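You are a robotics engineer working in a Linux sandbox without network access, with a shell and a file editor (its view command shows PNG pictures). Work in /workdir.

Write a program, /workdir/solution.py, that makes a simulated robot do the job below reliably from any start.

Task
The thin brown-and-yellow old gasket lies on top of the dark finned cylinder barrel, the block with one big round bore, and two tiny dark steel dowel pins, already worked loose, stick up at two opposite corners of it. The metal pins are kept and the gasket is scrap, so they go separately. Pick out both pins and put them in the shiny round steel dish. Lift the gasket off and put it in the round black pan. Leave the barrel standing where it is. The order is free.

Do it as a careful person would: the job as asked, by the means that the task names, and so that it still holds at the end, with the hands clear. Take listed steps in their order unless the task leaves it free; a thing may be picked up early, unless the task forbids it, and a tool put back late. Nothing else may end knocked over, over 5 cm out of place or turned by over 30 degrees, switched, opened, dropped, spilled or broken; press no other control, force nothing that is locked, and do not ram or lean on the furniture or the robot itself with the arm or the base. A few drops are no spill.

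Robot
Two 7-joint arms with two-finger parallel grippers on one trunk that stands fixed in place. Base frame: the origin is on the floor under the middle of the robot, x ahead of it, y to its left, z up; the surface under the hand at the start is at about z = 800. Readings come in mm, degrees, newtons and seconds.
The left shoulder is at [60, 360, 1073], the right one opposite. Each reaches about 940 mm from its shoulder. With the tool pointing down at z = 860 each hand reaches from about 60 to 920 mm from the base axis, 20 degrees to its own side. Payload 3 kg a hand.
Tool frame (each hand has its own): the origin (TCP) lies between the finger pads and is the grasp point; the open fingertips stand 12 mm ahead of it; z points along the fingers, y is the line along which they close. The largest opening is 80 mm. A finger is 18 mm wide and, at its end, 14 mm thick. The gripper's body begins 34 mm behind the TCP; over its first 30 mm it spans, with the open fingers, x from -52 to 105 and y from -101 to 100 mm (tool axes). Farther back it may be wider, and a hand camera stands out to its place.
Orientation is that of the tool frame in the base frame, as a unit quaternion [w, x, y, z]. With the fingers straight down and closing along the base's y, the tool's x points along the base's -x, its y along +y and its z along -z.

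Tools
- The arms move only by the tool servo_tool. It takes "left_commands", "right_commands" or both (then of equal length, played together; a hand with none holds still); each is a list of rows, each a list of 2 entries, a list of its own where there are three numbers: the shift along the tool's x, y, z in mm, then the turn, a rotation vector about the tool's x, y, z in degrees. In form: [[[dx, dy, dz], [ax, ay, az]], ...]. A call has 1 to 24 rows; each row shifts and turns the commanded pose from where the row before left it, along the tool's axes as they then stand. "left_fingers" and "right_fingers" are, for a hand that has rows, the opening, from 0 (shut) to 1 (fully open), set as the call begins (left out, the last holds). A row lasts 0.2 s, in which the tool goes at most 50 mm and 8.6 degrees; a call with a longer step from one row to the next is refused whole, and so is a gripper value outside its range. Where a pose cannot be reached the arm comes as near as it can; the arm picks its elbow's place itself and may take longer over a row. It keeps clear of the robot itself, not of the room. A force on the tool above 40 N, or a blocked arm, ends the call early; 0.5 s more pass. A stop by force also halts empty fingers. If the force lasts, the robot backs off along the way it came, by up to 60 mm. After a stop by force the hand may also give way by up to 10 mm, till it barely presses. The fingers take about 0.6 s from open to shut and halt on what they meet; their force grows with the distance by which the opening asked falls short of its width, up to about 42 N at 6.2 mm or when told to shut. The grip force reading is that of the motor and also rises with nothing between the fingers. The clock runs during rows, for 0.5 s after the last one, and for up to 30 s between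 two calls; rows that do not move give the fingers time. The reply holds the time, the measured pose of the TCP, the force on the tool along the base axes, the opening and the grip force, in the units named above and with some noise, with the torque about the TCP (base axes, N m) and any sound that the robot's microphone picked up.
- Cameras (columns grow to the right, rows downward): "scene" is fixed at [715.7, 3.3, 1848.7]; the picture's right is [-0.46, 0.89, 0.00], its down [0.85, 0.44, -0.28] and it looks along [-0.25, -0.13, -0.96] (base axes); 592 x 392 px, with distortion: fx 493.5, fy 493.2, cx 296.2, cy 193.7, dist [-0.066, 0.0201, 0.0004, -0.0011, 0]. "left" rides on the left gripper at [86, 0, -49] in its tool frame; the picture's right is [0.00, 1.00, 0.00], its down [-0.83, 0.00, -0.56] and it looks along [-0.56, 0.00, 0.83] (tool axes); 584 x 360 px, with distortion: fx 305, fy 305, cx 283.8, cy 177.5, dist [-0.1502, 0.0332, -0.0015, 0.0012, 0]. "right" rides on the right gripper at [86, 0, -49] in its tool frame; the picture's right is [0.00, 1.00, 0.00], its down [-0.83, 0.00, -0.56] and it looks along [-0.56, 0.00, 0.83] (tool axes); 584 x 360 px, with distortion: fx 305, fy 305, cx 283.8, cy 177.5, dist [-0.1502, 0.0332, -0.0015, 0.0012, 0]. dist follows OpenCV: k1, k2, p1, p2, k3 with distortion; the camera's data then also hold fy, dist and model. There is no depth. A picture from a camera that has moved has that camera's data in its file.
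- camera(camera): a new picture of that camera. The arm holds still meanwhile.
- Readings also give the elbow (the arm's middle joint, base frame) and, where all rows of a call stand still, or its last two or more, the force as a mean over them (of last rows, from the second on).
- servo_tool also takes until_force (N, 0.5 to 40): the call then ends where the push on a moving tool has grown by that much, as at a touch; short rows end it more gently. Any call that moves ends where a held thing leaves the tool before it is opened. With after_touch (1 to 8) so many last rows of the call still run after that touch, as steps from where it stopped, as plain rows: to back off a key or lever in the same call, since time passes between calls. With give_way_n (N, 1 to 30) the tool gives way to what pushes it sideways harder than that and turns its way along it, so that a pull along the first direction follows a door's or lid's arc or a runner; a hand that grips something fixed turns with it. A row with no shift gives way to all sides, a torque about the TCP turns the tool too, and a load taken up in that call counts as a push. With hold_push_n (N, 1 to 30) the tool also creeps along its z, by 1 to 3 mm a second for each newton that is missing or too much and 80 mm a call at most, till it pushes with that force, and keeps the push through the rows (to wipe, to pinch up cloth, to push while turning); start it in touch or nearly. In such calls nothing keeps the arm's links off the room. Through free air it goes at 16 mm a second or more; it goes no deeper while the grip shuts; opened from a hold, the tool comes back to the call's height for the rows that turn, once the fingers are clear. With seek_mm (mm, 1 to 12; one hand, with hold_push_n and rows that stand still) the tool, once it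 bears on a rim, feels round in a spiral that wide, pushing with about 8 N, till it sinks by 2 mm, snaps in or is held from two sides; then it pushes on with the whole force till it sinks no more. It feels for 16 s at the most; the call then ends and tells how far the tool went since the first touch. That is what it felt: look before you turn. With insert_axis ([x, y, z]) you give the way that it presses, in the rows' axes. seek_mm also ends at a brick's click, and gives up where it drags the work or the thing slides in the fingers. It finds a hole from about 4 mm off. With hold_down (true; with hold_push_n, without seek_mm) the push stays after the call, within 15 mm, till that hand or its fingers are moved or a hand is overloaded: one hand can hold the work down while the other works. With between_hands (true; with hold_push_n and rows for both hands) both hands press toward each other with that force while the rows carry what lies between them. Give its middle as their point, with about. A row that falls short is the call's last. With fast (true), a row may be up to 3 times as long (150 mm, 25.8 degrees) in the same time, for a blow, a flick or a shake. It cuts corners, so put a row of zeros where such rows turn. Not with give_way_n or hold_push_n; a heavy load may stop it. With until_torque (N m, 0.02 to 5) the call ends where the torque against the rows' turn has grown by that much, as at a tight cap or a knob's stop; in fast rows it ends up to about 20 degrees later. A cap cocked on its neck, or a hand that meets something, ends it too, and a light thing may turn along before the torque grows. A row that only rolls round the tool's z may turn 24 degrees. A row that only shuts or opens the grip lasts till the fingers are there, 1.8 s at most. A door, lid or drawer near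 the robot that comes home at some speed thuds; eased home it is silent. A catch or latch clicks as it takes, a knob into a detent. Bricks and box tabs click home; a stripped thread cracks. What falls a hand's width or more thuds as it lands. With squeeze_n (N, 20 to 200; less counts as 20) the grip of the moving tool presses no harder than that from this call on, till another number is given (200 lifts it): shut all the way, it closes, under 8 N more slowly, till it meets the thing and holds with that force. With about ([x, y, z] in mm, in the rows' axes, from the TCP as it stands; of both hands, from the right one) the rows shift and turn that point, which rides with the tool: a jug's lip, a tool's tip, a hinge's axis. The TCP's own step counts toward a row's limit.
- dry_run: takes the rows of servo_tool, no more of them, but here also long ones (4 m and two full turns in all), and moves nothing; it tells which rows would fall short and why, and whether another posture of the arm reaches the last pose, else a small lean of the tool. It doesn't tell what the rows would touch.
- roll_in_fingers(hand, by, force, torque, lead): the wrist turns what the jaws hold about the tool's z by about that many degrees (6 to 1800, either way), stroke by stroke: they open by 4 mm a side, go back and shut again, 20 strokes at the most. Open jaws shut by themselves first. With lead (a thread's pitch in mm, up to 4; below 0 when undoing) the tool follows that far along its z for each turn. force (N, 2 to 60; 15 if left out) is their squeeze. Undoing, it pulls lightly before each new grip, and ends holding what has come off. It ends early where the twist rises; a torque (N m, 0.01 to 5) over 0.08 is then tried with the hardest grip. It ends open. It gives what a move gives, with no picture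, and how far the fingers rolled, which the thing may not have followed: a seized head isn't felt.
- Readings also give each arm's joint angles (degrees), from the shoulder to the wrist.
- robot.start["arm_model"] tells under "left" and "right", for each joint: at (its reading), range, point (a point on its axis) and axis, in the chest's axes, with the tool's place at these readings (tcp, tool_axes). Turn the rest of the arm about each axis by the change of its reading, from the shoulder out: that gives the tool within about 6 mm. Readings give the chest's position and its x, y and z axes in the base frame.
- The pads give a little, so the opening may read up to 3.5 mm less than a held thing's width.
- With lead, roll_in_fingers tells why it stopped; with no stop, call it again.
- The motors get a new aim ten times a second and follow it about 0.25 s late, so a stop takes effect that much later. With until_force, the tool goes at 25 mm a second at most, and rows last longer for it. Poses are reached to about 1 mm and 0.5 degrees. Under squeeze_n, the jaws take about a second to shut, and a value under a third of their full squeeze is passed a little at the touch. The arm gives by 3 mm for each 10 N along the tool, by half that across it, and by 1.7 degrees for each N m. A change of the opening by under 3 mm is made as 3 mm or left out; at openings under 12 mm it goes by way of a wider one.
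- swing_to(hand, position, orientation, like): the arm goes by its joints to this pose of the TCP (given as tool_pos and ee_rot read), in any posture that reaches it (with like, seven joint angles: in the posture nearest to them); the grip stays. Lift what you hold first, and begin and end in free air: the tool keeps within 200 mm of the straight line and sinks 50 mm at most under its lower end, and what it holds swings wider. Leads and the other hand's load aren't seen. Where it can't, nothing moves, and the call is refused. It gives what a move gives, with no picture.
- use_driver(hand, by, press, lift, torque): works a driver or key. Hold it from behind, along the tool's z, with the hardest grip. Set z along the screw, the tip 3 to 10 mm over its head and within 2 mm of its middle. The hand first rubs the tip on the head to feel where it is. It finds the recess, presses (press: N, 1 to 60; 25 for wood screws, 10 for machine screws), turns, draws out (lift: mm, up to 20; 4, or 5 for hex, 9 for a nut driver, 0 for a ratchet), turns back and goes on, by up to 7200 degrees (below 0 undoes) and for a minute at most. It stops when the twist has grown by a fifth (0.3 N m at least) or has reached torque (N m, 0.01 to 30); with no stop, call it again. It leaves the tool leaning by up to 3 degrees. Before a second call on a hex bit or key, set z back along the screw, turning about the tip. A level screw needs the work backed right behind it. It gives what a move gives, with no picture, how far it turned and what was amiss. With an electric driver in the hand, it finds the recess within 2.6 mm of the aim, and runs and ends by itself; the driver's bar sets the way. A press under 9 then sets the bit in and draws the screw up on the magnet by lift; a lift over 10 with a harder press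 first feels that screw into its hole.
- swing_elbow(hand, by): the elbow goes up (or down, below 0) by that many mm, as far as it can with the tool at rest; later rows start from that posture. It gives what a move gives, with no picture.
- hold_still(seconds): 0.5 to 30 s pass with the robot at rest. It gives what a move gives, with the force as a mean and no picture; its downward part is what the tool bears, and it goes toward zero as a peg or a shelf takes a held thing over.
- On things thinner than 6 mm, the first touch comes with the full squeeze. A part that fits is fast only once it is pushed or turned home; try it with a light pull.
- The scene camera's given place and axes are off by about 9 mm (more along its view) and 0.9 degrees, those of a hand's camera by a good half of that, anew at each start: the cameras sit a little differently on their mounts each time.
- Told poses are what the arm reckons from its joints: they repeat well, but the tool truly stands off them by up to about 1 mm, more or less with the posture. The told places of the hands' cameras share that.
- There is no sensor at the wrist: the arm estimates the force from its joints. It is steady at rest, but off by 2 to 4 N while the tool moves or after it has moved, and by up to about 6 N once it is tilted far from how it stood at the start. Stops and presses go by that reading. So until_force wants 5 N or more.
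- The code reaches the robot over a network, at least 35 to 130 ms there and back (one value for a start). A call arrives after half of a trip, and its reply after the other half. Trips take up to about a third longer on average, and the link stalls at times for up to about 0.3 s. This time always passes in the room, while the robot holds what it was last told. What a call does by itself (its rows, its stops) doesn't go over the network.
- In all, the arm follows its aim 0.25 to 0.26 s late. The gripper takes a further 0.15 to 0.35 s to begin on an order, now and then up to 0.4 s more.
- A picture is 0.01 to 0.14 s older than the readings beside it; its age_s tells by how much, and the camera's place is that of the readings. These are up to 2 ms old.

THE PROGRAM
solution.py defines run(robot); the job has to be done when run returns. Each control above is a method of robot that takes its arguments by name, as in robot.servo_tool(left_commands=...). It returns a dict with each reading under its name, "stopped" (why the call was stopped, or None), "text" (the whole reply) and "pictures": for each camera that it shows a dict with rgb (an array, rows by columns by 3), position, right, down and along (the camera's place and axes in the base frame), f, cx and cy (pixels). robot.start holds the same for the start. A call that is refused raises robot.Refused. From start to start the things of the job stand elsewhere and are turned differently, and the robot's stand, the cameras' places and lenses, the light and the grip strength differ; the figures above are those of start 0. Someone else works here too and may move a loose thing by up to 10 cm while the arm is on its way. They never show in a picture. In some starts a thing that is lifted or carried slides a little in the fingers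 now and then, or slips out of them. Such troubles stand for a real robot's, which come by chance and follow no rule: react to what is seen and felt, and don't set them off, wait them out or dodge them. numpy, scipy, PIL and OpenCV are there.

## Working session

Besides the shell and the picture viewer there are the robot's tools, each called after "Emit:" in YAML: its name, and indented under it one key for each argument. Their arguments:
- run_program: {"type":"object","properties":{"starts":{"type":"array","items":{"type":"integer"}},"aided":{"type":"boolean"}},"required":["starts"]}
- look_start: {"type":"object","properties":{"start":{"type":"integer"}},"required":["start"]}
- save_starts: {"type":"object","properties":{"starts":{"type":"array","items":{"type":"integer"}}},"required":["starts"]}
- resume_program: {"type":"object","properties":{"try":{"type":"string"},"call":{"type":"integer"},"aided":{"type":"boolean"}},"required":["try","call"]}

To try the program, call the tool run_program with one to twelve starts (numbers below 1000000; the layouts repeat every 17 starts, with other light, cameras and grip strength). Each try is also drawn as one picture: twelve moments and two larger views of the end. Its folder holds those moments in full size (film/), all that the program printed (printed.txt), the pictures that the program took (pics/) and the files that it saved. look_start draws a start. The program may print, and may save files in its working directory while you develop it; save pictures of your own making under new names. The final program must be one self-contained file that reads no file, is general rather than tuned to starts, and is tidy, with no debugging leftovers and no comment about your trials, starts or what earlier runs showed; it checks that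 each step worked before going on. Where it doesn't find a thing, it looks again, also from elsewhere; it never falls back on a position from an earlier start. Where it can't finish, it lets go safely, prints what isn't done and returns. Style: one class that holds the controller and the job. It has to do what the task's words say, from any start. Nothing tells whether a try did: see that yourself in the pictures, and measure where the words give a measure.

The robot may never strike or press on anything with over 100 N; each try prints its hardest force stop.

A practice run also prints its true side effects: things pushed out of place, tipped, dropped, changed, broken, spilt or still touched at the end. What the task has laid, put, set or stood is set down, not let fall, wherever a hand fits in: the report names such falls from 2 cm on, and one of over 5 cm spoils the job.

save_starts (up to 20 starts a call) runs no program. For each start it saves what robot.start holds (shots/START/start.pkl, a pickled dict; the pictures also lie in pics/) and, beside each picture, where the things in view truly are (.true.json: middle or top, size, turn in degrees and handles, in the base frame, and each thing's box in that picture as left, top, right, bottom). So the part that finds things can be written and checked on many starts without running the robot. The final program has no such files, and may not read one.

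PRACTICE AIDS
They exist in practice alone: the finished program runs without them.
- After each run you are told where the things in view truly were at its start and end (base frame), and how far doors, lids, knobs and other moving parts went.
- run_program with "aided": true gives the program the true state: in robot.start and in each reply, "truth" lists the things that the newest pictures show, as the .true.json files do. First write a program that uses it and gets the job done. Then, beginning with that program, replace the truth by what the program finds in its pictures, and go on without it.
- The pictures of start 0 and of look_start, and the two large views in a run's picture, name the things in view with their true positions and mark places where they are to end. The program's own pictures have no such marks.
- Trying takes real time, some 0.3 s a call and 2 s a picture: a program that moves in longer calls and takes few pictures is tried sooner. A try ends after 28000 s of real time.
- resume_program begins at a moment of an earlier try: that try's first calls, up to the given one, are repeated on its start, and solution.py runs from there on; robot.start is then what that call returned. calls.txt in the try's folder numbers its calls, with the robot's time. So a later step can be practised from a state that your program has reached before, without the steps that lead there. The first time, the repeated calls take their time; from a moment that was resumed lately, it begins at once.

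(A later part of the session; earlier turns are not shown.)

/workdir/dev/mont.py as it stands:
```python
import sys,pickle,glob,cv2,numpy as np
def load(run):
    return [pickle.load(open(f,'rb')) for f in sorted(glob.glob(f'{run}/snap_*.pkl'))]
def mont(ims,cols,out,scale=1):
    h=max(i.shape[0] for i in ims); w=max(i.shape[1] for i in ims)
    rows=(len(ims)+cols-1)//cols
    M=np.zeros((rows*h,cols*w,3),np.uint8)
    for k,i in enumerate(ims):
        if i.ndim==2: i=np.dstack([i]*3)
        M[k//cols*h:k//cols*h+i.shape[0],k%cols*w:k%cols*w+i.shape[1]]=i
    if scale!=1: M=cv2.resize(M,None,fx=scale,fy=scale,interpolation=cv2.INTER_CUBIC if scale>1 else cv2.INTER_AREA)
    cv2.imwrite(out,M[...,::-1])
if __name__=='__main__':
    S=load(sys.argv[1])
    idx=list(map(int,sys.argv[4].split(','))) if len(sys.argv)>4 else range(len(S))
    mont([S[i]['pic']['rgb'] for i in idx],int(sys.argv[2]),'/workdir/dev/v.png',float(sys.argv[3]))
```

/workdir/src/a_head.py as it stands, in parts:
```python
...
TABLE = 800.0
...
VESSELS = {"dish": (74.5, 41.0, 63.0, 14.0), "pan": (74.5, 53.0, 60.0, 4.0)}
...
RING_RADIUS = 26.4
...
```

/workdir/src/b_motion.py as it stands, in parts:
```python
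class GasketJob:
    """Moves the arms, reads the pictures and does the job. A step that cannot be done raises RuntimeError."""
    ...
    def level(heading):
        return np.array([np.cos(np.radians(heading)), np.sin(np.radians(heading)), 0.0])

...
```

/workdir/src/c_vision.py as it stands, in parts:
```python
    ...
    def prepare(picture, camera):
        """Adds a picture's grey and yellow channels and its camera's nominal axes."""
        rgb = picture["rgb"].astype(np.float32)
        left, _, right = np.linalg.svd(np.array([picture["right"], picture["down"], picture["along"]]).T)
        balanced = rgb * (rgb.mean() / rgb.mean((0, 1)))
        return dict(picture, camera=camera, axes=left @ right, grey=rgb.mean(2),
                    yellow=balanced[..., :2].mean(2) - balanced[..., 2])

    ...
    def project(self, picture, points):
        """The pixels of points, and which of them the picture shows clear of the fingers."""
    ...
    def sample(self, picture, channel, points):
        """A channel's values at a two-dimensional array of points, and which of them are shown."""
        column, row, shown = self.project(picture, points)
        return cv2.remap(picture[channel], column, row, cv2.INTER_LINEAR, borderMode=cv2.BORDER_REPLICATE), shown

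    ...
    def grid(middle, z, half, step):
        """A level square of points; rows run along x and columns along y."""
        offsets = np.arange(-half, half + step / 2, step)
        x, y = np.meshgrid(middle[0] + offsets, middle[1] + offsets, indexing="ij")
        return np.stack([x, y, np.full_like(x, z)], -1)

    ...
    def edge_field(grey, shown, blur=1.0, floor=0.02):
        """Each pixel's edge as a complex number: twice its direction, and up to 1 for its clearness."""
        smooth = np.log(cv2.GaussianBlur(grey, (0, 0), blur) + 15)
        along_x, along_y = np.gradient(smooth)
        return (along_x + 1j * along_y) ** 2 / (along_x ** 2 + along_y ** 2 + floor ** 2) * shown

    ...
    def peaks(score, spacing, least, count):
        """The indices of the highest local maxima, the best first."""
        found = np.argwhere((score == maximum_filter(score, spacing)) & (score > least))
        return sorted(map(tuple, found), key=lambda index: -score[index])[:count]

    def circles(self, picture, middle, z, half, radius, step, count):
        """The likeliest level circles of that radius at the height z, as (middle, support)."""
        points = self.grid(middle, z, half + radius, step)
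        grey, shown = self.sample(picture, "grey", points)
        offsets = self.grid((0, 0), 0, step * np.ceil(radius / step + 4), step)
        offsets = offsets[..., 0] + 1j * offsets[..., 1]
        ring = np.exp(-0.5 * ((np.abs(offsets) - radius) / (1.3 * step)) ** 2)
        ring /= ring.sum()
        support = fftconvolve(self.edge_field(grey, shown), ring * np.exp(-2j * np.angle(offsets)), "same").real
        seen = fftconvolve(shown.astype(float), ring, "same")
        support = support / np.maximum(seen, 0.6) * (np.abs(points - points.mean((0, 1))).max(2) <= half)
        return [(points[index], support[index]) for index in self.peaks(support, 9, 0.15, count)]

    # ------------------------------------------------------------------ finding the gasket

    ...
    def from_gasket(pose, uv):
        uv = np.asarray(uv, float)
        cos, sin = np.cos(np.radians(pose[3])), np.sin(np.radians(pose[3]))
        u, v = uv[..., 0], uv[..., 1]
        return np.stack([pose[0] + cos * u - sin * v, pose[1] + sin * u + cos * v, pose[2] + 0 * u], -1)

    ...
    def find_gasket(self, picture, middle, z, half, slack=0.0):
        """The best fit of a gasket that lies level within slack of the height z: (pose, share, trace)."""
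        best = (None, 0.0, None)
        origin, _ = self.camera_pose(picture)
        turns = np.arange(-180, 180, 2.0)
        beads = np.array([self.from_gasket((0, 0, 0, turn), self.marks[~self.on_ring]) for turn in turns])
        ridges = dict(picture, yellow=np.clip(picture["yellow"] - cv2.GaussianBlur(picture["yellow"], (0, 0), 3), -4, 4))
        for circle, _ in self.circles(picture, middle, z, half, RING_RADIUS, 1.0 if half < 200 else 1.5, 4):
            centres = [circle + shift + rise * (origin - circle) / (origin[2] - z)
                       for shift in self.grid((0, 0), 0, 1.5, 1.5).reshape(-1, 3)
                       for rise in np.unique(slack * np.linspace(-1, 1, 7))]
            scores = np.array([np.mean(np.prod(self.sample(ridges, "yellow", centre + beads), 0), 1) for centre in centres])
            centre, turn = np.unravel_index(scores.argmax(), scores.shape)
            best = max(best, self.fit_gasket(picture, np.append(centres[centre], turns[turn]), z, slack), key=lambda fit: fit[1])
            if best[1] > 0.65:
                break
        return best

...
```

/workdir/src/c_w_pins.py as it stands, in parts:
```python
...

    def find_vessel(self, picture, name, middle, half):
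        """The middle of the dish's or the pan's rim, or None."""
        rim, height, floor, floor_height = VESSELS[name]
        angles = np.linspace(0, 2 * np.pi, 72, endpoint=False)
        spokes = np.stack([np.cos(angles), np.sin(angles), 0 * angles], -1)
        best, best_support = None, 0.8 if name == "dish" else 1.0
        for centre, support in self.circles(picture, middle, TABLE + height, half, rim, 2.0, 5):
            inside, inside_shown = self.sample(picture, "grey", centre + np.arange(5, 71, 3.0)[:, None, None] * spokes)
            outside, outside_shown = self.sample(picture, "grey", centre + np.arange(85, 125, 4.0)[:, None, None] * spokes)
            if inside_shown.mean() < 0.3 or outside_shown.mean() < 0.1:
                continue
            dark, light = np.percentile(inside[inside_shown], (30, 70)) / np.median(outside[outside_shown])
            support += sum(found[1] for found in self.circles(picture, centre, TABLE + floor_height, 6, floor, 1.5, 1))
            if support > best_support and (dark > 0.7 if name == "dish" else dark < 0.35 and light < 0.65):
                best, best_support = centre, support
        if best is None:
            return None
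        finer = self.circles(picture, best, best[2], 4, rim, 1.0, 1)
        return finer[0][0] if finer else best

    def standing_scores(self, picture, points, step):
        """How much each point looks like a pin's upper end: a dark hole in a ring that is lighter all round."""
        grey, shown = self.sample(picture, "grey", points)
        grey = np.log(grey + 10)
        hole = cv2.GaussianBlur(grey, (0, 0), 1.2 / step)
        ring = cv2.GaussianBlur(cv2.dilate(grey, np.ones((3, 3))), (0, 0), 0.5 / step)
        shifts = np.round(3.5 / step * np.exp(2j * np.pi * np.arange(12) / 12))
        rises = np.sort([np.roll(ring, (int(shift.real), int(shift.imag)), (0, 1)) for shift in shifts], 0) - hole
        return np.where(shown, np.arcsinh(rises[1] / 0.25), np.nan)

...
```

```bash
cd /workdir; cut -c1-220 runs/016_start1/log.txt | grep -v "^ *follow.*True" | sed -n 30,130p
```

```text
        picture right -> pic #9
        picture right -> pic #10
        find_gasket pic [579.3, -48.0, 878.1, 0.6] 878.05 110 -> ([578.6, -45.8, 880.0, 0.2],0.91) cpu0.1
        find_gasket pic [579.3, -48.0, 878.1, 0.6] 878.05 110 -> ([579.2, -48.1, 878.5, 0.4],0.86) cpu0.1
        find_gasket pic [579.3, -48.0, 878.1, 0.6] 878.05 110 -> ([576.4, -50.2, 878.8, 0.2],0.86) cpu0.1
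        calibrate  -> ([579.1, -50.5, 888.5, 0.2],0.90) mount [-2.1, 4.4, -7.8, -0.4, -0.2, -0.0]
      < inspect_barrel (pic,pic,pic)
      find_pins (pic,pic,pic) [590.6, -52.0, 888.5] 888.47 60 -> ((2.71,[594.1, -80.5, 888.5],None),(2.56,[564.1, -20.5, 888.5],None),(1.12,[621.1, -85.0, 888.5],0),(0.99,[620.1, -17.0, 888.5],0)) cpu1.2
    < pins_on_barrel ((2.71,[594.1, -80.5, 888.5],None),(2.56,[564.1, -20.5, 888.5],None),(1.12,[621.1, -85.0, 888.5],0),..8,(0.57,[619.6, -37.0, 888.5],0))
  < next_pin (2.71,[594.1, -80.5, 888.5],None)
  > pick_pin right [594.1, -80.5, 888.5] None
    > touch_down right [594.1, -80.5, 901.2] 6
      follow right ([594.1, -80.5, 895.2],z[0.0, 0.0, -1.0]) 1.50 -> False | t58.1 p[594.5, -79.7, 900.9] F[1.3, 2.1, -0.7] w26.4 stopped in row 7 (right hand): the force on the tool changed by as muc q[25, 22, 2, 115, -
    < touch_down True
    grip right 0 -> None | t61.2 p[594.1, -80.4, 903.3] F[0.8, 1.4, -0.9] w7.7 
  < pick_pin True
  > place_pin right
    > dish_pose right
    < dish_pose ([456.2, -408.3, 826.7],z[0.0, 0.0, -1.0])
    > carry_pin right ([456.2, -408.3, 826.7],z[0.0, 0.0, -1.0])
    < carry_pin True
    > vessel_stays right dish
      picture right -> pic #11
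      find_vessel pic dish [478.0, -411.0, 841.0] 30 -> [476.0, -408.0, 841.0] cpu0.0
      picture right -> pic #12
      find_vessel pic dish [478.0, -411.0, 841.0] 30 -> [476.0, -408.0, 841.0] cpu0.0
    < vessel_stays True
    > touch_down right [456.2, -408.3, 826.7] 8
      follow right ([456.2, -408.3, 818.7],z[-0.0, -0.0, -1.0]) 1.50 -> False | t78.0 p[456.2, -407.6, 828.3] F[-0.7, -0.2, -0.4] w7.7 stopped in row 5 (right hand): the force on the tool changed by as muc q[3, 6, -9, 15
    < touch_down True
    grip right 26.00 -> None | t80.7 p[456.0, -407.8, 830.1] F[0.9, -0.7, -0.5] w25.4 
  < place_pin True
  > next_pin right
    > pins_on_barrel right
      > inspect_barrel right
        picture right -> pic #13
        picture right -> pic #14
        picture right -> pic #15
        find_gasket pic [579.1, -50.5, 888.5, 0.2] 888.47 110 -> ([579.4, -50.1, 888.4, 0.2],0.93) cpu0.1
        find_gasket pic [579.1, -50.5, 888.5, 0.2] 888.47 110 -> ([579.9, -50.2, 888.3, 0.4],0.87) cpu0.1
        find_gasket pic [579.1, -50.5, 888.5, 0.2] 888.47 110 -> ([579.1, -50.3, 888.2, 0.1],0.84) cpu0.1
        calibrate  -> ([579.4, -50.4, 889.2, 0.3],0.90) mount [-2.4, 4.6, -8.7, -0.4, -0.2, -0.0]
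      < inspect_barrel (pic,pic,pic)
      find_pins (pic,pic,pic) [590.9, -51.9, 889.2] 889.23 60 -> ((2.56,[564.4, -20.4, 889.2],None),(1.17,[621.9, -84.9, 889.2],0),(0.89,[619.4, -18.9, 889.2],0),(0.81,[608.9, -94.9, 889.2],60)) cpu1.2
    < pins_on_barrel ((2.56,[564.4, -20.4, 889.2],None),(1.17,[621.9, -84.9, 889.2],0),(0.89,[619.4, -18.9, 889.2],0),..8,(0.64,[620.4, -53.4, 889.2],0))
  < next_pin (2.56,[564.4, -20.4, 889.2],None)
  > pick_pin right [564.4, -20.4, 889.2] None
    > touch_down right [564.4, -20.4, 901.9] 6
    < touch_down False
  < pick_pin False
  > next_pin right
    > pins_on_barrel right
      > inspect_barrel right
        picture right -> pic #16
        picture right -> pic #17
        picture right -> pic #18
        find_gasket pic [579.4, -50.4, 889.2, 0.3] 889.23 110 -> ([579.2, -50.6, 889.6, 0.4],0.93) cpu0.1
        find_gasket pic [579.4, -50.4, 889.2, 0.3] 889.23 110 -> ([579.3, -50.7, 889.4, 0.5],0.87) cpu0.1
        find_gasket pic [579.4, -50.4, 889.2, 0.3] 889.23 110 -> ([579.5, -50.8, 889.5, 0.3],0.86) cpu0.1
        calibrate  -> ([579.4, -50.3, 888.1, 0.4],0.92) mount [-2.1, 4.4, -7.5, -0.3, -0.2, -0.0]
      < inspect_barrel (pic,pic,pic)
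      find_pins (pic,pic,pic) [590.9, -51.8, 888.1] 888.06 60 -> ((2.54,[564.4, -20.3, 888.1],None),(1.25,[620.4, -82.8, 888.1],0),(0.96,[619.4, -18.3, 888.1],0),(0.78,[608.9, -93.8, 888.1],60)) cpu1.2
    < pins_on_barrel ((2.54,[564.4, -20.3, 888.1],None),(1.25,[620.4, -82.8, 888.1],0),(0.96,[619.4, -18.3, 888.1],0),..8,(0.53,[549.9, -70.3, 888.1],45))
  < next_pin (2.54,[564.4, -20.3, 888.1],None)
  > pick_pin right [564.4, -20.3, 888.1] None
    > touch_down right [564.4, -20.3, 900.8] 6
    < touch_down False
  < pick_pin False
  > next_pin right
    > pins_on_barrel right
      > inspect_barrel right
        picture right -> pic #19
        picture right -> pic #20
        picture right -> pic #21
        find_gasket pic [579.4, -50.3, 888.1, 0.4] 888.06 110 -> ([579.2, -50.3, 888.3, 0.3],0.94) cpu0.1
        find_gasket pic [579.4, -50.3, 888.1, 0.4] 888.06 110 -> ([579.7, -50.3, 888.1, 0.5],0.87) cpu0.1
        find_gasket pic [579.4, -50.3, 888.1, 0.4] 888.06 110 -> ([579.2, -50.6, 887.9, 0.3],0.85) cpu0.1
        calibrate  -> ([579.4, -50.5, 888.6, 0.4],0.92) mount [-2.0, 4.5, -7.9, -0.4, -0.2, -0.0]
      < inspect_barrel (pic,pic,pic)
      find_pins (pic,pic,pic) [590.9, -52.0, 888.6] 888.59 60 -> ((2.55,[564.4, -20.5, 888.6],None),(1.15,[620.4, -85.0, 888.6],0),(0.98,[619.4, -19.0, 888.6],0),(0.77,[608.9, -94.5, 888.6],60)) cpu1.2
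    < pins_on_barrel ((1.15,[620.4, -85.0, 888.6],0),(0.98,[619.4, -19.0, 888.6],0),(0.77,[608.9, -94.5, 888.6],60),..7,(0.62,[591.9, -91.5, 888.6],90))
    > stray_pin right [579.4, -50.5, 888.6] 0
      picture right -> pic #22
      find_pins (pic) [579.4, -50.5, 888.6] 800.00 130 -> ((2.13,[536.4, -88.5, 800.0],0),(1.99,[575.9, -25.5, 800.0],None),(1.64,[535.9, -43.0, 800.0],0),(1.60,[584.9, -7.0, 800.0],90)) cpu0.9
      picture right -> pic #23
      picture right -> pic #24
      picture right -> pic #25
      find_pins (pic,pic,pic) [618.4, -131.5, 800.0] 800.00 20 -> () cpu0.2
      picture right -> pic #26
      picture right -> pic #27
      picture right -> pic #28
      find_pins (pic,pic,pic) [658.9, -6.0, 800.0] 800.00 20 -> () cpu0.2
      picture right -> pic #29
      picture right -> pic #30
      picture right -> pic #31
      find_pins (pic,pic,pic) [558.9, -122.0, 800.0] 800.00 20 -> () cpu0.2
    < stray_pin None
    > stray_pin right [579.4, -50.5, 888.6] 2
      picture right -> pic #32
      find_pins (pic) [579.4, -50.5, 888.6] 800.00 130 -> ((2.83,[531.4, -3.0, 800.0],0),(1.82,[529.9, 46.5, 800.0],0),(1.44,[636.9, -1.0, 800.0],135),(1.40,[533.4, 34.0, 800.0],None)) cpu0.9
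      picture right -> pic #33
```

```bash
cd /workdir; cut -c1-250 runs/016_start1/log.txt | sed -n 1,45p;  grep -A6 "> pick_pin right .564.4, -20.4" runs/016_start1/log.txt | cut -c1-300; cut -c1-250 runs/016_start0/log.txt | sed -n '/< line_up/,$p'
```

```text
> survey 
  follow left ([420.0, 470.0, 1150.0],z[0.0, -0.0, -1.0]) -> True | t2.9 p[419.6, 470.7, 1149.7] F[0.1, 0.6, -0.9] w79.9 
  follow right ([555.2, -171.4, 1089.2],z[-0.21, -0.15, -0.97]) -> True | t5.2 p[554.6, -171.0, 1088.8] F[1.3, 1.1, 0.1] w79.9 
  picture right -> pic #1
  find_vessel pic dish (600,-140) 380 -> None cpu0.1
  find_vessel pic pan (600,-140) 380 -> [461.0, 164.0, 853.0] cpu0.1
  > see_vessel right pan
    follow right ([451.3, 157.2, 1019.5],z[-0.21, -0.15, -0.97]) -> True | t9.5 p[451.9, 157.2, 1019.4] F[0.6, 2.1, 0.1] w79.9 
    picture right -> pic #2
    find_vessel pic pan [461.0, 164.0, 853.0] 150 -> [453.0, 170.0, 853.0] cpu0.0
  < see_vessel True
  find_gasket pic (600,-140) 888.00 300 -> ([574.3, -49.1, 876.0, 0.4],0.48) cpu0.4
  > see_gasket right [574.3, -49.1, 876.0, 0.4]
    follow right ([547.8, -49.1, 992.4],z[0.0, 0.0, -1.0]) -> True | t13.3 p[548.5, -48.8, 992.1] F[-1.0, 1.1, -2.0] w79.9 
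    picture right -> pic #3
    find_gasket pic [574.3, -49.1, 876.0, 0.4] 875.98 60 12 -> ([579.3, -48.0, 878.1, 0.6],0.76) cpu0.1
  < see_gasket True
  follow right ([420.0, -470.0, 1150.0],z[0.0, 0.0, -1.0]) -> True | t17.9 p[418.7, -471.3, 1147.4] F[0.8, 0.7, -1.1] w79.9 
  follow left ([515.2, 251.4, 1089.2],z[-0.21, 0.15, -0.97]) -> True | t20.9 p[515.6, 251.2, 1090.2] F[-0.6, 0.7, -0.3] w79.9 
  picture left -> pic #4
  find_vessel pic dish (560,220) 380 -> None cpu0.1
  follow left ([420.0, 470.0, 1150.0],z[0.0, -0.0, -1.0]) -> True | t24.9 p[420.3, 470.7, 1150.9] F[-0.6, 1.0, -1.0] w79.9 
  follow right ([680.6, -367.6, 1070.3],z[-0.21, -0.15, -0.97]) -> True | t27.8 p[680.0, -367.1, 1069.6] F[-0.9, 1.2, -1.0] w79.9 
  picture right -> pic #5
  find_vessel pic dish (720,-340) 380 -> None cpu0.1
  follow right ([396.0, -353.8, 1051.5],z[-0.21, -0.15, -0.97]) -> True | t32.0 p[396.5, -353.6, 1051.5] F[0.0, 0.9, -0.5] w79.9 
  picture right -> pic #6
  find_vessel pic dish (430,-330) 380 -> [475.0, -410.0, 841.0] cpu0.1
  > see_vessel right dish
    follow right ([465.3, -416.8, 1007.5],z[-0.21, -0.15, -0.97]) -> True | t34.9 p[465.2, -416.7, 1008.0] F[0.0, 2.4, 0.2] w79.9 
    picture right -> pic #7
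    find_vessel pic dish [475.0, -410.0, 841.0] 150 -> [478.0, -411.0, 841.0] cpu0.0
  < see_vessel True
< survey None
> move_pins right
  > next_pin right
    > pins_on_barrel right
      > inspect_barrel right
        follow right ([597.0, -69.1, 956.8],z[-0.24, 0.29, -0.93]) -> True | t39.5 p[597.4, -68.8, 956.0] F[1.1, 0.1, -0.8] w79.9 
        picture right -> pic #8
        follow right ([575.3, -48.0, 961.4],z[0.0, 0.0, -1.0]) -> True | t43.4 p[575.4, -47.4, 962.1] F[-0.5, 1.2, -0.2] w79.9 
        picture right -> pic #9
        follow right ([578.6, -51.9, 961.4],z[0.0, 0.0, -1.0]) -> True | t48.1 p[578.6, -51.5, 961.8] F[-0.8, 0.9, -1.2] w79.9 
        picture right -> pic #10
        find_gasket pic [579.3, -48.0, 878.1, 0.6] 878.05 110 -> ([578.6, -45.8, 880.0, 0.2],0.91) cpu0.1
  > pick_pin right [564.4, -20.4, 889.2] None
    follow right ([564.4, -20.4, 929.9],z[0.0, 0.0, -1.0]) -> True | t101.6 p[564.0, -20.1, 929.1] F[0.5, -0.5, -4.0] w25.7 
    > touch_down right [564.4, -20.4, 901.9] 6
      follow right ([564.4, -20.4, 906.9],z[0.0, -0.0, -1.0]) 5.00 -> True | t103.3 p[564.4, -20.5, 907.4] F[0.3, 0.2, -0.9] w25.7 
      follow right ([564.4, -20.4, 895.9],z[0.0, -0.0, -1.0]) 1.50 -> True | t105.5 p[564.2, -21.0, 896.3] F[-0.8, 0.8, -1.3] w25.7 
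      follow right ([564.2, -21.0, 898.8],z[0.0, -0.0, -1.0]) 15.00 -> True | t106.5 p[564.3, -20.9, 898.7] F[0.0, 1.0, -1.7] w25.7 
    < touch_down False
      < line_up True
      follow left ([447.1, 24.4, 933.8],z[0.87, 0.0, -0.5]) -> True | t199.6 p[447.2, 24.5, 934.3] F[3.3, 0.2, 0.1] w30.1 
      follow left ([447.1, 24.4, 893.8],z[0.87, 0.0, -0.5]) 5.00 -> True | t202.0 p[446.9, 24.1, 893.5] F[3.4, -0.3, 1.0] w30.1 
      follow left ([472.1, 24.5, 893.8],z[0.87, 0.0, -0.5]) 3.00 -> True | t204.4 p[471.9, 25.0, 893.0] F[2.5, -0.9, -0.2] w30.1 
      grip left 0 -> None | t207.2 p[472.1, 24.3, 896.5] F[4.0, 1.5, 4.5] w6.7 
      follow left ([472.1, 24.5, 938.8],z[0.87, 0.0, -0.5]) 4.00 -> True | t210.0 p[471.8, 24.3, 935.3] F[3.9, 0.2, 0.9] w1.3 
      > holds_gasket left
      < holds_gasket True
    < pinch_gasket True
  < take_gasket [-26.2, 0.0, 39.9]
  > lay_gasket left [-26.2, 0.0, 39.9]
    follow left ([475.7, 180.0, 995.8],z[0.57, 0.15, -0.81]) 16.00 -> True | t215.9 p[476.4, 179.6, 995.7] F[2.3, -1.3, -0.1] w1.0 
    > vessel_stays left pan
      picture left -> pic #26
      find_vessel pic pan [491.0, 157.0, 853.0] 30 -> [492.0, 162.0, 853.0] cpu0.0
      picture left -> pic #27
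      find_vessel pic pan [491.0, 157.0, 853.0] 30 -> [492.0, 162.0, 853.0] cpu0.0
    < vessel_stays True
    > holds_gasket left
    < holds_gasket True
    follow left ([475.7, 180.0, 898.4],z[0.57, 0.15, -0.81]) 5.00 -> True | t226.1 p[475.0, 180.5, 898.9] F[2.4, -0.2, 0.6] w1.0 
    follow left ([475.7, 180.0, 883.4],z[0.57, 0.15, -0.81]) 2.00 -> True | t228.3 p[475.4, 179.3, 884.5] F[0.7, -0.7, 3.2] w1.0 
    grip left 40.00 -> None | t230.1 p[475.3, 179.0, 883.8] F[2.2, -0.5, 0.8] w40.0 
    grip left 80.00 -> None | t232.1 p[475.3, 179.0, 883.8] F[2.2, -0.6, 0.8] w80.0 
    follow left ([466.8, 176.8, 895.9],z[0.57, 0.15, -0.81]) 3.00 -> True | t233.7 p[467.2, 176.7, 894.8] F[2.6, -0.7, -1.2] w80.0 
    follow left ([467.2, 176.7, 984.8],z[0.57, 0.15, -0.81]) 15.00 -> True | t235.5 p[466.8, 177.2, 984.8] F[1.3, 0.2, -1.3] w80.0 
  < lay_gasket None
  > swing left ([420.0, 470.0, 1150.0],z[0.0, -0.0, -1.0]) (0,-20,0,..7,0)
    follow left ([466.8, 177.2, 1080.0],z[0.57, 0.15, -0.81]) 30.00 -> True | t236.9 p[466.4, 176.9, 1080.3] F[2.7, -0.5, -0.1] w80.0 
  < swing True | t238.8 p[419.8, 470.3, 1150.1] F[1.3, -0.3, -0.2] w80.0  q[11, -36, -23, 138, -14, 76, -24]
  > gasket_in_pan left
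    > see_vessel left pan
      follow left ([481.3, 163.8, 1019.5],z[-0.21, 0.15, -0.97]) -> True | t241.7 p[481.9, 163.3, 1018.9] F[-0.2, -1.2, 1.3] w80.0 
      picture left -> pic #28
      find_vessel pic pan [491.0, 157.0, 853.0] 150 -> [492.0, 159.0, 853.0] cpu0.0
    < see_vessel True
    > see_gasket left [492.0, 159.0, 805.0] 45
      follow left ([458.5, 159.0, 931.7],z[0.0, 0.0, -1.0]) -> True | t244.9 p[458.5, 159.8, 932.1] F[-0.3, 0.9, -0.8] w80.0 
      picture left -> pic #29
      find_gasket pic [492.0, 159.0, 805.0] 805.00 45 8 -> ([479.2, 158.1, 804.7, 7.2],0.73) cpu0.1
    < see_gasket True
  < gasket_in_pan True
< move_gasket None
> let_go left
  follow left ([420.0, 470.0, 1150.0],z[0.0, -0.0, -1.0]) -> True | t249.4 p[420.1, 469.3, 1150.7] F[0.3, -1.0, 0.7] w80.0 
< let_go None
> let_go right
< let_go None
```

View /workdir/runs/016_start0/film.png

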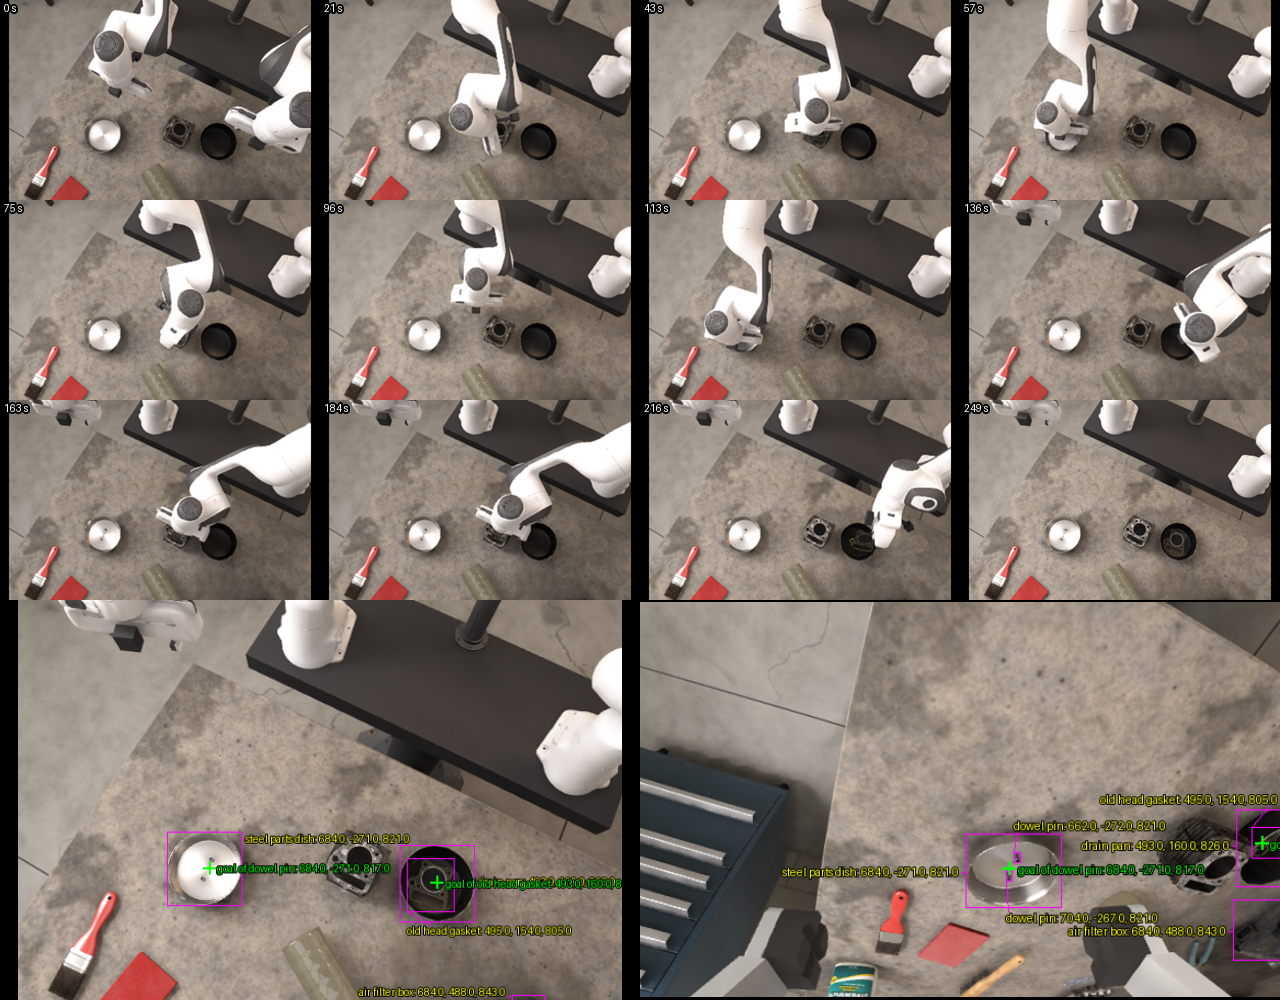

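```bash
cd /workdir; cat > dev/vt.py <<'E'
import sys,glob,time,pickle,os; sys.path.insert(0,'/workdir/dev')
from mont import load,mont
src=''.join(open(f).read() for f in sorted(glob.glob('/workdir/src/[a-z]_*.py')))
exec(compile(src,'src','exec'))
class _R: start={}
class Job(GasketJob):
    def __init__(self):
        GasketJob.__init__(self,_R); self.mount['scene']=np.zeros(6)
def things(s,name):
    t=s['truth']; t=t.get('things',t) if isinstance(t,dict) else t
    return [u for u in t if name in u['name']]
def gtruth(s):
    t=things(s,'gasket')
    if not t: return None
    t=t[0]; a=t['yaw']+90
    p=Job.from_gasket([*t['centre'],a],[-14.6,5.4]); return np.r_[p[:2],t['foot_top_z'][1],a]
def snap(run,n,J=None):
    s=pickle.load(open(glob.glob(f'/workdir/runs/{run}')[0]+'/snap_%03d.pkl'%n,'rb'))
    if J is not None: J.mount[s['cam']]=s['mount']
    return Job.prepare(s['pic'],s['cam'])
def draw(J,p,circles=(),points=()):
    im=np.ascontiguousarray(p['rgb']).copy()
    for c,r,col in circles:
        a=np.linspace(0,6.28,60); x,y,_=J.project(p,np.array(c,float)+r*np.stack([np.cos(a),np.sin(a),0*a],-1))
        for u,v in zip(x,y): cv2.circle(im,(int(round(u)),int(round(v))),1,col,-1)
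    for c,col in points:
        x,y,_=J.project(p,np.array([c],float)); cv2.circle(im,(int(x[0]),int(y[0])),12,col,1)
    return im
RUNS=sorted(glob.glob('/workdir/runs/011_*'))+['/workdir/runs/010_start%d'%k for k in (1,7,15)]
np.set_printoptions(precision=1,suppress=True,linewidth=200)
E
cd dev; python3 - <<'E'
from vt import *
J=Job(); ims=[]
for n in (1,5,6,7,11,60):
    p=snap('016_start1',n,J); ims.append(draw(J,p,[((496,-413,841),74.5,(0,255,0)),((477,-410,841),74.5,(255,0,0))]))
mont(ims,3,'v.png',0.9)
E
```

```text
(no output)
```

View /workdir/dev/v.png

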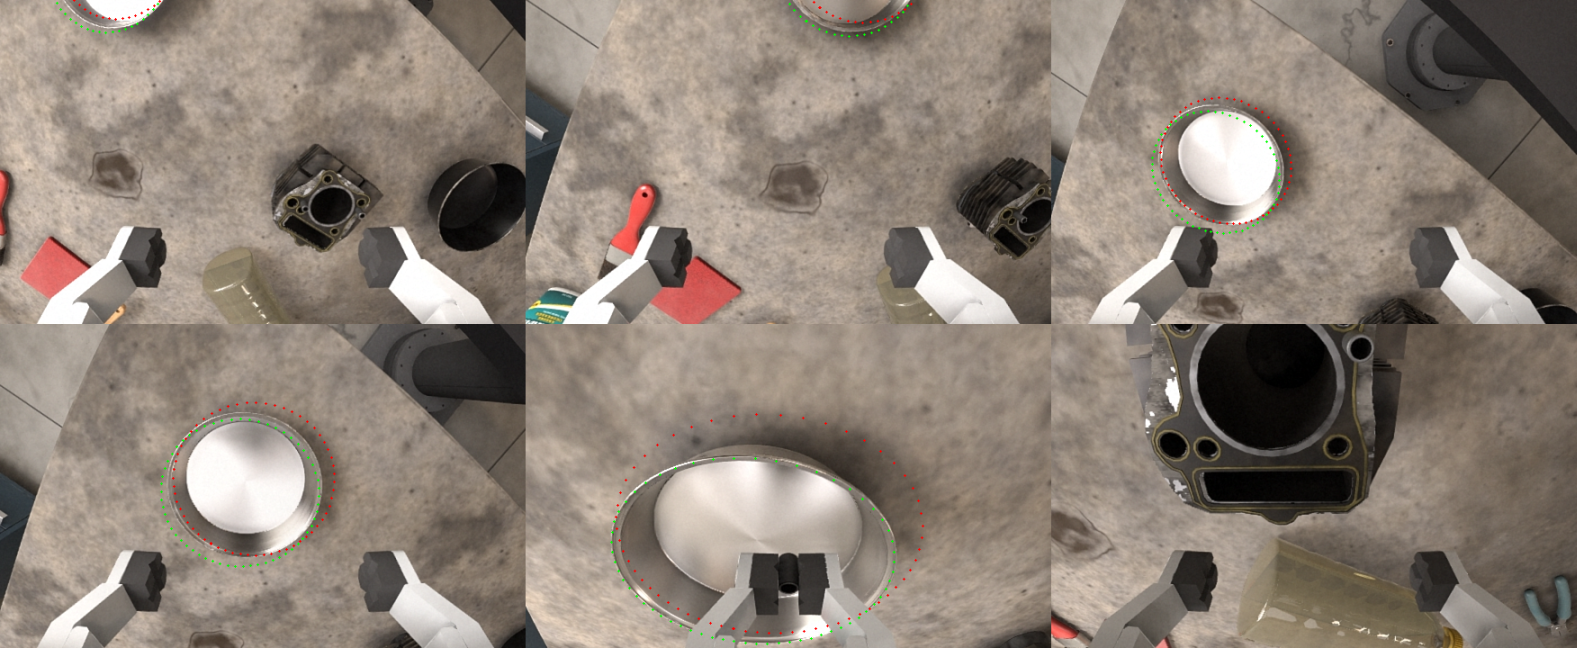

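```bash
cd /workdir/dev; python3 - <<'E'
from vt import *
J=Job(); ims=[]
for run,n,mid,half in (('016_start1',7,(475,-410),150),('016_start1',11,(478,-411),30),('016_start0',8,(683,-270),30),('016_start0',13,(683,-270),30)):
    p=snap(run,n,J)
    print(run,n)
    for c,s in J.circles(p,mid,841,half,74.5,2.0,5):
        print('  ',c,round(s,2),[(f[0],round(f[1],2)) for f in J.circles(p,c,814,6,63,1.5,1)])
    for z in (841,814):
        g,sh=J.sample(p,'grey',J.grid(mid,z,120,0.7)); ims.append((g*(.5+.5*sh)).astype(np.uint8))
mont(ims,4,'v.png',1)
E
cat v3.py
```

```text
016_start1 7
   [ 476.5 -398.5  841. ] 0.52 [(array([ 476.5, -404.5,  814. ]), np.float64(0.27))]
   [ 478.5 -412.5  841. ] 0.47 [(array([ 483., -417.,  814.]), np.float64(0.61))]
   [ 460.5 -434.5  841. ] 0.23 []
   [ 494.5 -432.5  841. ] 0.21 [(array([ 490. , -426.5,  814. ]), np.float64(0.29))]
   [ 484.5 -442.5  841. ] 0.21 []
016_start1 11
   [ 495.5 -411.5  841. ] 0.5 [(array([ 495.5, -411.5,  814. ]), np.float64(0.78))]
   [ 475.5 -407.5  841. ] 0.47 [(array([ 481.5, -407.5,  814. ]), np.float64(0.5))]
   [ 473.5 -391.5  841. ] 0.44 [(array([ 475. , -397.5,  814. ]), np.float64(0.32))]
   [ 475.5 -427.5  841. ] 0.22 [(array([ 481.5, -421.5,  814. ]), np.float64(0.38))]
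   [ 489.5 -435.5  841. ] 0.2 [(array([ 491. , -429.5,  814. ]), np.float64(0.23))]
016_start0 8
   [ 682.5 -270.5  841. ] 0.47 [(array([ 684. , -270.5,  814. ]), np.float64(0.72))]
016_start0 13
   [ 692.5 -270.5  841. ] 0.5 [(array([ 686.5, -272. ,  814. ]), np.float64(0.5))]
   [ 712.5 -252.5  841. ] 0.19 []
   [ 656.5 -252.5  841. ] 0.18 []
from vt import *
M=pickle.load(open('mounts.pkl','rb'))
rows=[]
def feats(J,p,c,name):
    R,H,r,h=VESSELS[name]
    a=np.linspace(0,2*np.pi,72,endpoint=False); d=np.stack([np.cos(a),np.sin(a),0*a],-1)
    inn,s1=J.sample(p,'grey',c+np.arange(5,71,3.)[:,None,None]*d)
    out,s2=J.sample(p,'grey',c+np.arange(85,125,4.)[:,None,None]*d)
    if s1.mean()<.2 or s2.mean()<.1: return None
    o=np.median(out[s2])
    f=J.circles(p,c,800+h,4,r,1.5,1)
    return np.percentile(inn[s1],30)/o,np.percentile(inn[s1],70)/o,s1.mean(),f[0][1] if f else 0
for r in RUNS:
    S=load(r); J=Job()
    for i,s in enumerate(S):
        if s['tag'] not in('survey','dishheld','dishpins','pan','overpan','panend'): continue
        if s['tag']!='survey': J.mount=M[r]
        p=J.prepare(s['pic'],s['cam'])
        for name,key in (('dish','parts dish'),('pan','drain pan')):
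            t=things(s,key); t=np.array(t[0]['centre'][:2]) if t else np.array([9e3,9e3])
            for c,sup in J.circles(p,(600,0),800+VESSELS[name][1],520,74.5,2.,4):
                f=feats(J,p,c,name)
                if f is None: continue
                other=things(s,'drain pan' if name=='dish' else 'parts dish')
                rows.append((name,s['tag'],np.linalg.norm(c[:2]-t),sup,*f,r[-3:],i,bool(other) and np.linalg.norm(c[:2]-other[0]['centre'][:2])<40))
pickle.dump(rows,open('rows.pkl','wb'))
np.set_printoptions(precision=2)
for name in('dish','pan'):
    for tag in ('survey','dishheld','dishpins','pan','overpan','panend'):
        A=np.array([r[2:8] for r in rows if r[0]==name and r[1]==tag and r[2]<12])
        if len(A): print(name,tag,len(A),'min',A.min(0),'max',A.max(0))
    B=sorted([r for r in rows if r[0]==name and r[2]>40 and not r[-1]],key=lambda r:-r[3])[:8]
    for b in B: print('   false',b[1],np.array(b[2:8]),b[8:10])
```

View /workdir/dev/v.png

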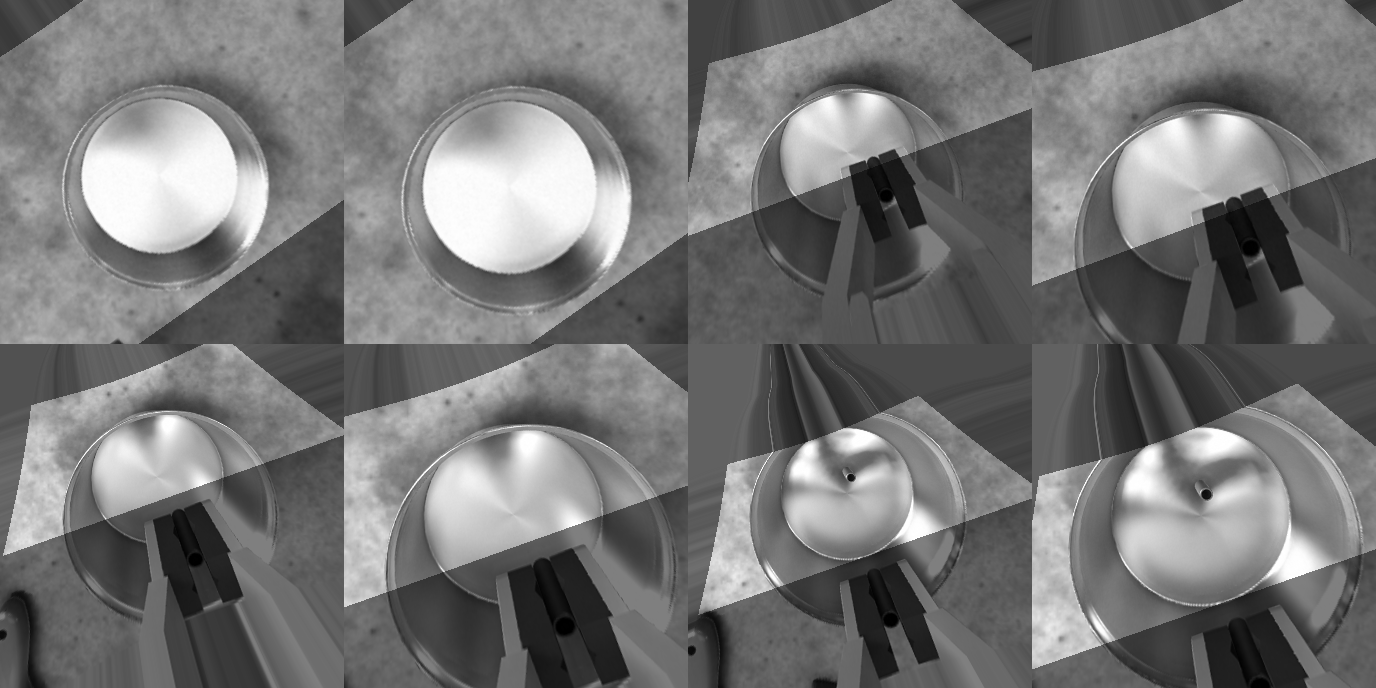

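```bash
cd /workdir; python3 - <<'E'
import re
s=open('src/c_vision.py').read()
s=s.replace("offsets = np.arange(-half, half + step / 2, step)","offsets = step * np.arange(-round(half / step), round(half / step) + 1)")
a=s.index("    def circles(self"); b=s.index("    # ------------------------------------------------------------------ finding the gasket")
s=s[:a]+'''    def circle_support(self, picture, middle, z, half, step, radius):
        """For each point of a grid, how well the picture's edges bear out a level circle round it."""
        pad = step * round(radius / step + 4)
        grey, shown = self.sample(picture, "grey", self.grid(middle, z, step * round(half / step) + pad, step))
        offsets = self.grid((0, 0), 0, pad, step) @ (1, 1j, 0)
        ring = np.exp(-0.5 * ((np.abs(offsets) - radius) / (1.3 * step)) ** 2)
        ring /= ring.sum()
        support = fftconvolve(self.edge_field(grey, shown), ring * np.exp(-2j * np.angle(offsets)), "valid").real
        return support / np.maximum(fftconvolve(shown.astype(float), ring, "valid"), 0.6)

'''+s[b:]
s=s.replace('''        for circle, _ in self.circles(picture, middle, z, half, RING_RADIUS, 1.0 if half < 200 else 1.5, 4):
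''','''        square = (middle, z, half, 1.0 if half < 200 else 1.5)
        for index in self.peaks(self.circle_support(picture, *square, RING_RADIUS), 9, 0.15, 4):
            circle = self.grid(*square)[index]
''')
open('src/c_vision.py','w').write(s)
s=open('src/c_w_pins.py').read()
a=s.index("    def find_vessel("); b=s.index("    def standing_scores")
s=s[:a]+'''    def find_vessel(self, picture, name, middle, half):
        """The middle of the dish's or the pan's rim, or None: rim and floor show, with light or dark between."""
        rim, height, floor, floor_height = VESSELS[name]
        support = (self.circle_support(picture, middle, TABLE + height, half, 2.0, rim)
                   + self.circle_support(picture, middle, TABLE + floor_height, half, 2.0, floor))
        spokes = np.array([self.level(heading) for heading in range(0, 360, 5)])
        for index in self.peaks(support, 61, LEAST, 4):
            centre = self.grid(middle, TABLE + height, half, 2.0)[index]
            inside, inside_shown = self.sample(picture, "grey", centre + np.arange(5, 71, 3.0)[:, None, None] * spokes)
            outside, outside_shown = self.sample(picture, "grey", centre + np.arange(85, 125, 4.0)[:, None, None] * spokes)
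            if inside_shown.mean() > 0.1 and outside_shown.mean() > 0.1:
                lightness = np.median(inside[inside_shown]) / np.median(outside[outside_shown])
                ROWS.append((centre, support[index], lightness, inside_shown.mean()))
        return None

'''+s[b:]
open('src/c_w_pins.py','w').write(s)
E
cd dev; cat > v5.py <<'E'
import vt
from vt import *
vt.LEAST=0.35; M=pickle.load(open('mounts.pkl','rb'))
rows=[]
for r in RUNS:
    S=load(r); J=Job()
    for i,s in enumerate(S):
        if s['tag'] not in('survey','dishheld','dishpins','pan','overpan','panend'): continue
        if s['tag']!='survey': J.mount=M[r]
        p=J.prepare(s['pic'],s['cam'])
        for name,key in (('dish','parts dish'),('pan','drain pan')):
            t=things(s,key); t=np.array(t[0]['centre'][:2]) if t else np.array([9e3,9e3])
            other=things(s,'drain pan' if name=='dish' else 'parts dish')
            vt.ROWS=[]; J.find_vessel(p,name,(600,0),520)
            for c,sup,l,sh in vt.ROWS:
                rows.append((name,s['tag'],np.linalg.norm(c[:2]-t),sup,l,sh,r[-3:],i,bool(other) and np.linalg.norm(c[:2]-other[0]['centre'][:2])<50))
np.set_printoptions(precision=2)
for name in('dish','pan'):
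    for tag in ('survey','dishheld','dishpins','pan','overpan','panend'):
        A=np.array([r[2:6] for r in rows if r[0]==name and r[1]==tag and r[2]<25 and r[5]>.3])
        if len(A): print(name,tag,len(A),'min',A.min(0),'p10',np.percentile(A,10,0),'max',A.max(0))
    B=sorted([r for r in rows if r[0]==name and r[2]>25 and not r[-1]],key=lambda r:-r[3])[:8]
    for b in B: print('   false',b[1],np.array(b[2:6]),b[6:8])
    A=np.array([r[2:6] for r in rows if r[0]==name and r[-1]]); print('  other',A.min(0),A.max(0))
for run,n,mid,half,name in (('016_start1',7,(475,-410),150,'dish'),('016_start1',11,(478,-411),100,'dish'),('016_start0',8,(683,-270),100,'dish'),('016_start0',13,(683,-270),100,'dish'),('016_start0',26,(490,157),100,'pan')):
    vt.ROWS=[]; J.find_vessel(snap(run,n,J),name,mid,half); print([(r[0][:2],np.array(r[1:])) for r in vt.ROWS])
E
python3 v5.py
```

```text
dish survey 11 min [2.   1.11 1.04 0.52] p10 [2.83 1.16 1.24 0.87] max [13.6   1.53  1.7   1.  ]
dish dishheld 27 min [0.   0.88 1.23 0.34] p10 [0.   1.06 1.28 1.  ] max [3.16 1.26 1.99 1.  ]
dish dishpins 41 min [0.   1.11 1.18 0.79] p10 [0.   1.16 1.25 0.96] max [3.61 1.35 1.54 1.  ]
   false survey [405.38   1.06   0.57   0.64] ('t11', 1)
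   false survey [235.32   0.96   0.41   0.94] ('rt7', 1)
   false survey [541.08   0.93   0.56   0.64] ('rt6', 1)
   false survey [260.53   0.93   0.68   0.18] ('rt3', 1)
   false survey [384.53   0.92   0.44   0.93] ('t14', 1)
   false survey [769.44   0.91   0.79   0.24] ('rt6', 0)
   false survey [344.05   0.91   0.44   0.96] ('rt9', 1)
   false survey [259.06   0.89   0.44   1.  ] ('t12', 1)
  other [278.89   0.86   0.15   0.15] [823.37   1.73   0.44   1.  ]
pan survey 20 min [1.41 1.16 0.15 0.32] p10 [2.83 1.22 0.17 0.39] max [22.09  1.64  0.33  1.  ]
pan pan 15 min [1.   1.64 0.22 0.98] p10 [1.41 1.64 0.23 0.99] max [3.61 1.71 0.27 1.  ]
pan overpan 15 min [0.   1.52 0.21 0.88] p10 [0.4  1.54 0.24 1.  ] max [3.16 1.63 0.45 1.  ]
pan panend 15 min [1.   1.59 0.15 0.94] p10 [1.41 1.6  0.16 0.95] max [3.   1.67 0.4  1.  ]
   false survey [433.43   0.99   0.56   0.56] ('t11', 1)
   false survey [399.97   0.97   0.68   0.16] ('rt3', 1)
   false survey [384.28   0.97   0.63   0.17] ('rt6', 1)
   false survey [155.12   0.92   0.81   0.22] ('rt6', 0)
   false survey [167.04   0.86   0.71   0.46] ('t11', 0)
   false survey [249.9    0.85   0.4    1.  ] ('t10', 1)
   false survey [251.29   0.85   0.69   0.41] ('rt3', 0)
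   false survey [470.76   0.85   0.47   0.14] ('t14', 1)
  other [288.29   0.53   0.66   0.12] [818.     1.39   2.71   1.  ]
[(array([ 481., -416.]), array([1.1 , 1.68, 1.  ]))]
[(array([ 494., -411.]), array([1.27, 1.29, 0.29]))]
[(array([ 683., -270.]), array([1.16, 1.27, 0.31]))]
[(array([ 683., -272.]), array([1.01, 0.94, 0.82]))]
[(array([492., 161.]), array([1.61, 0.4 , 1.  ]))]
```

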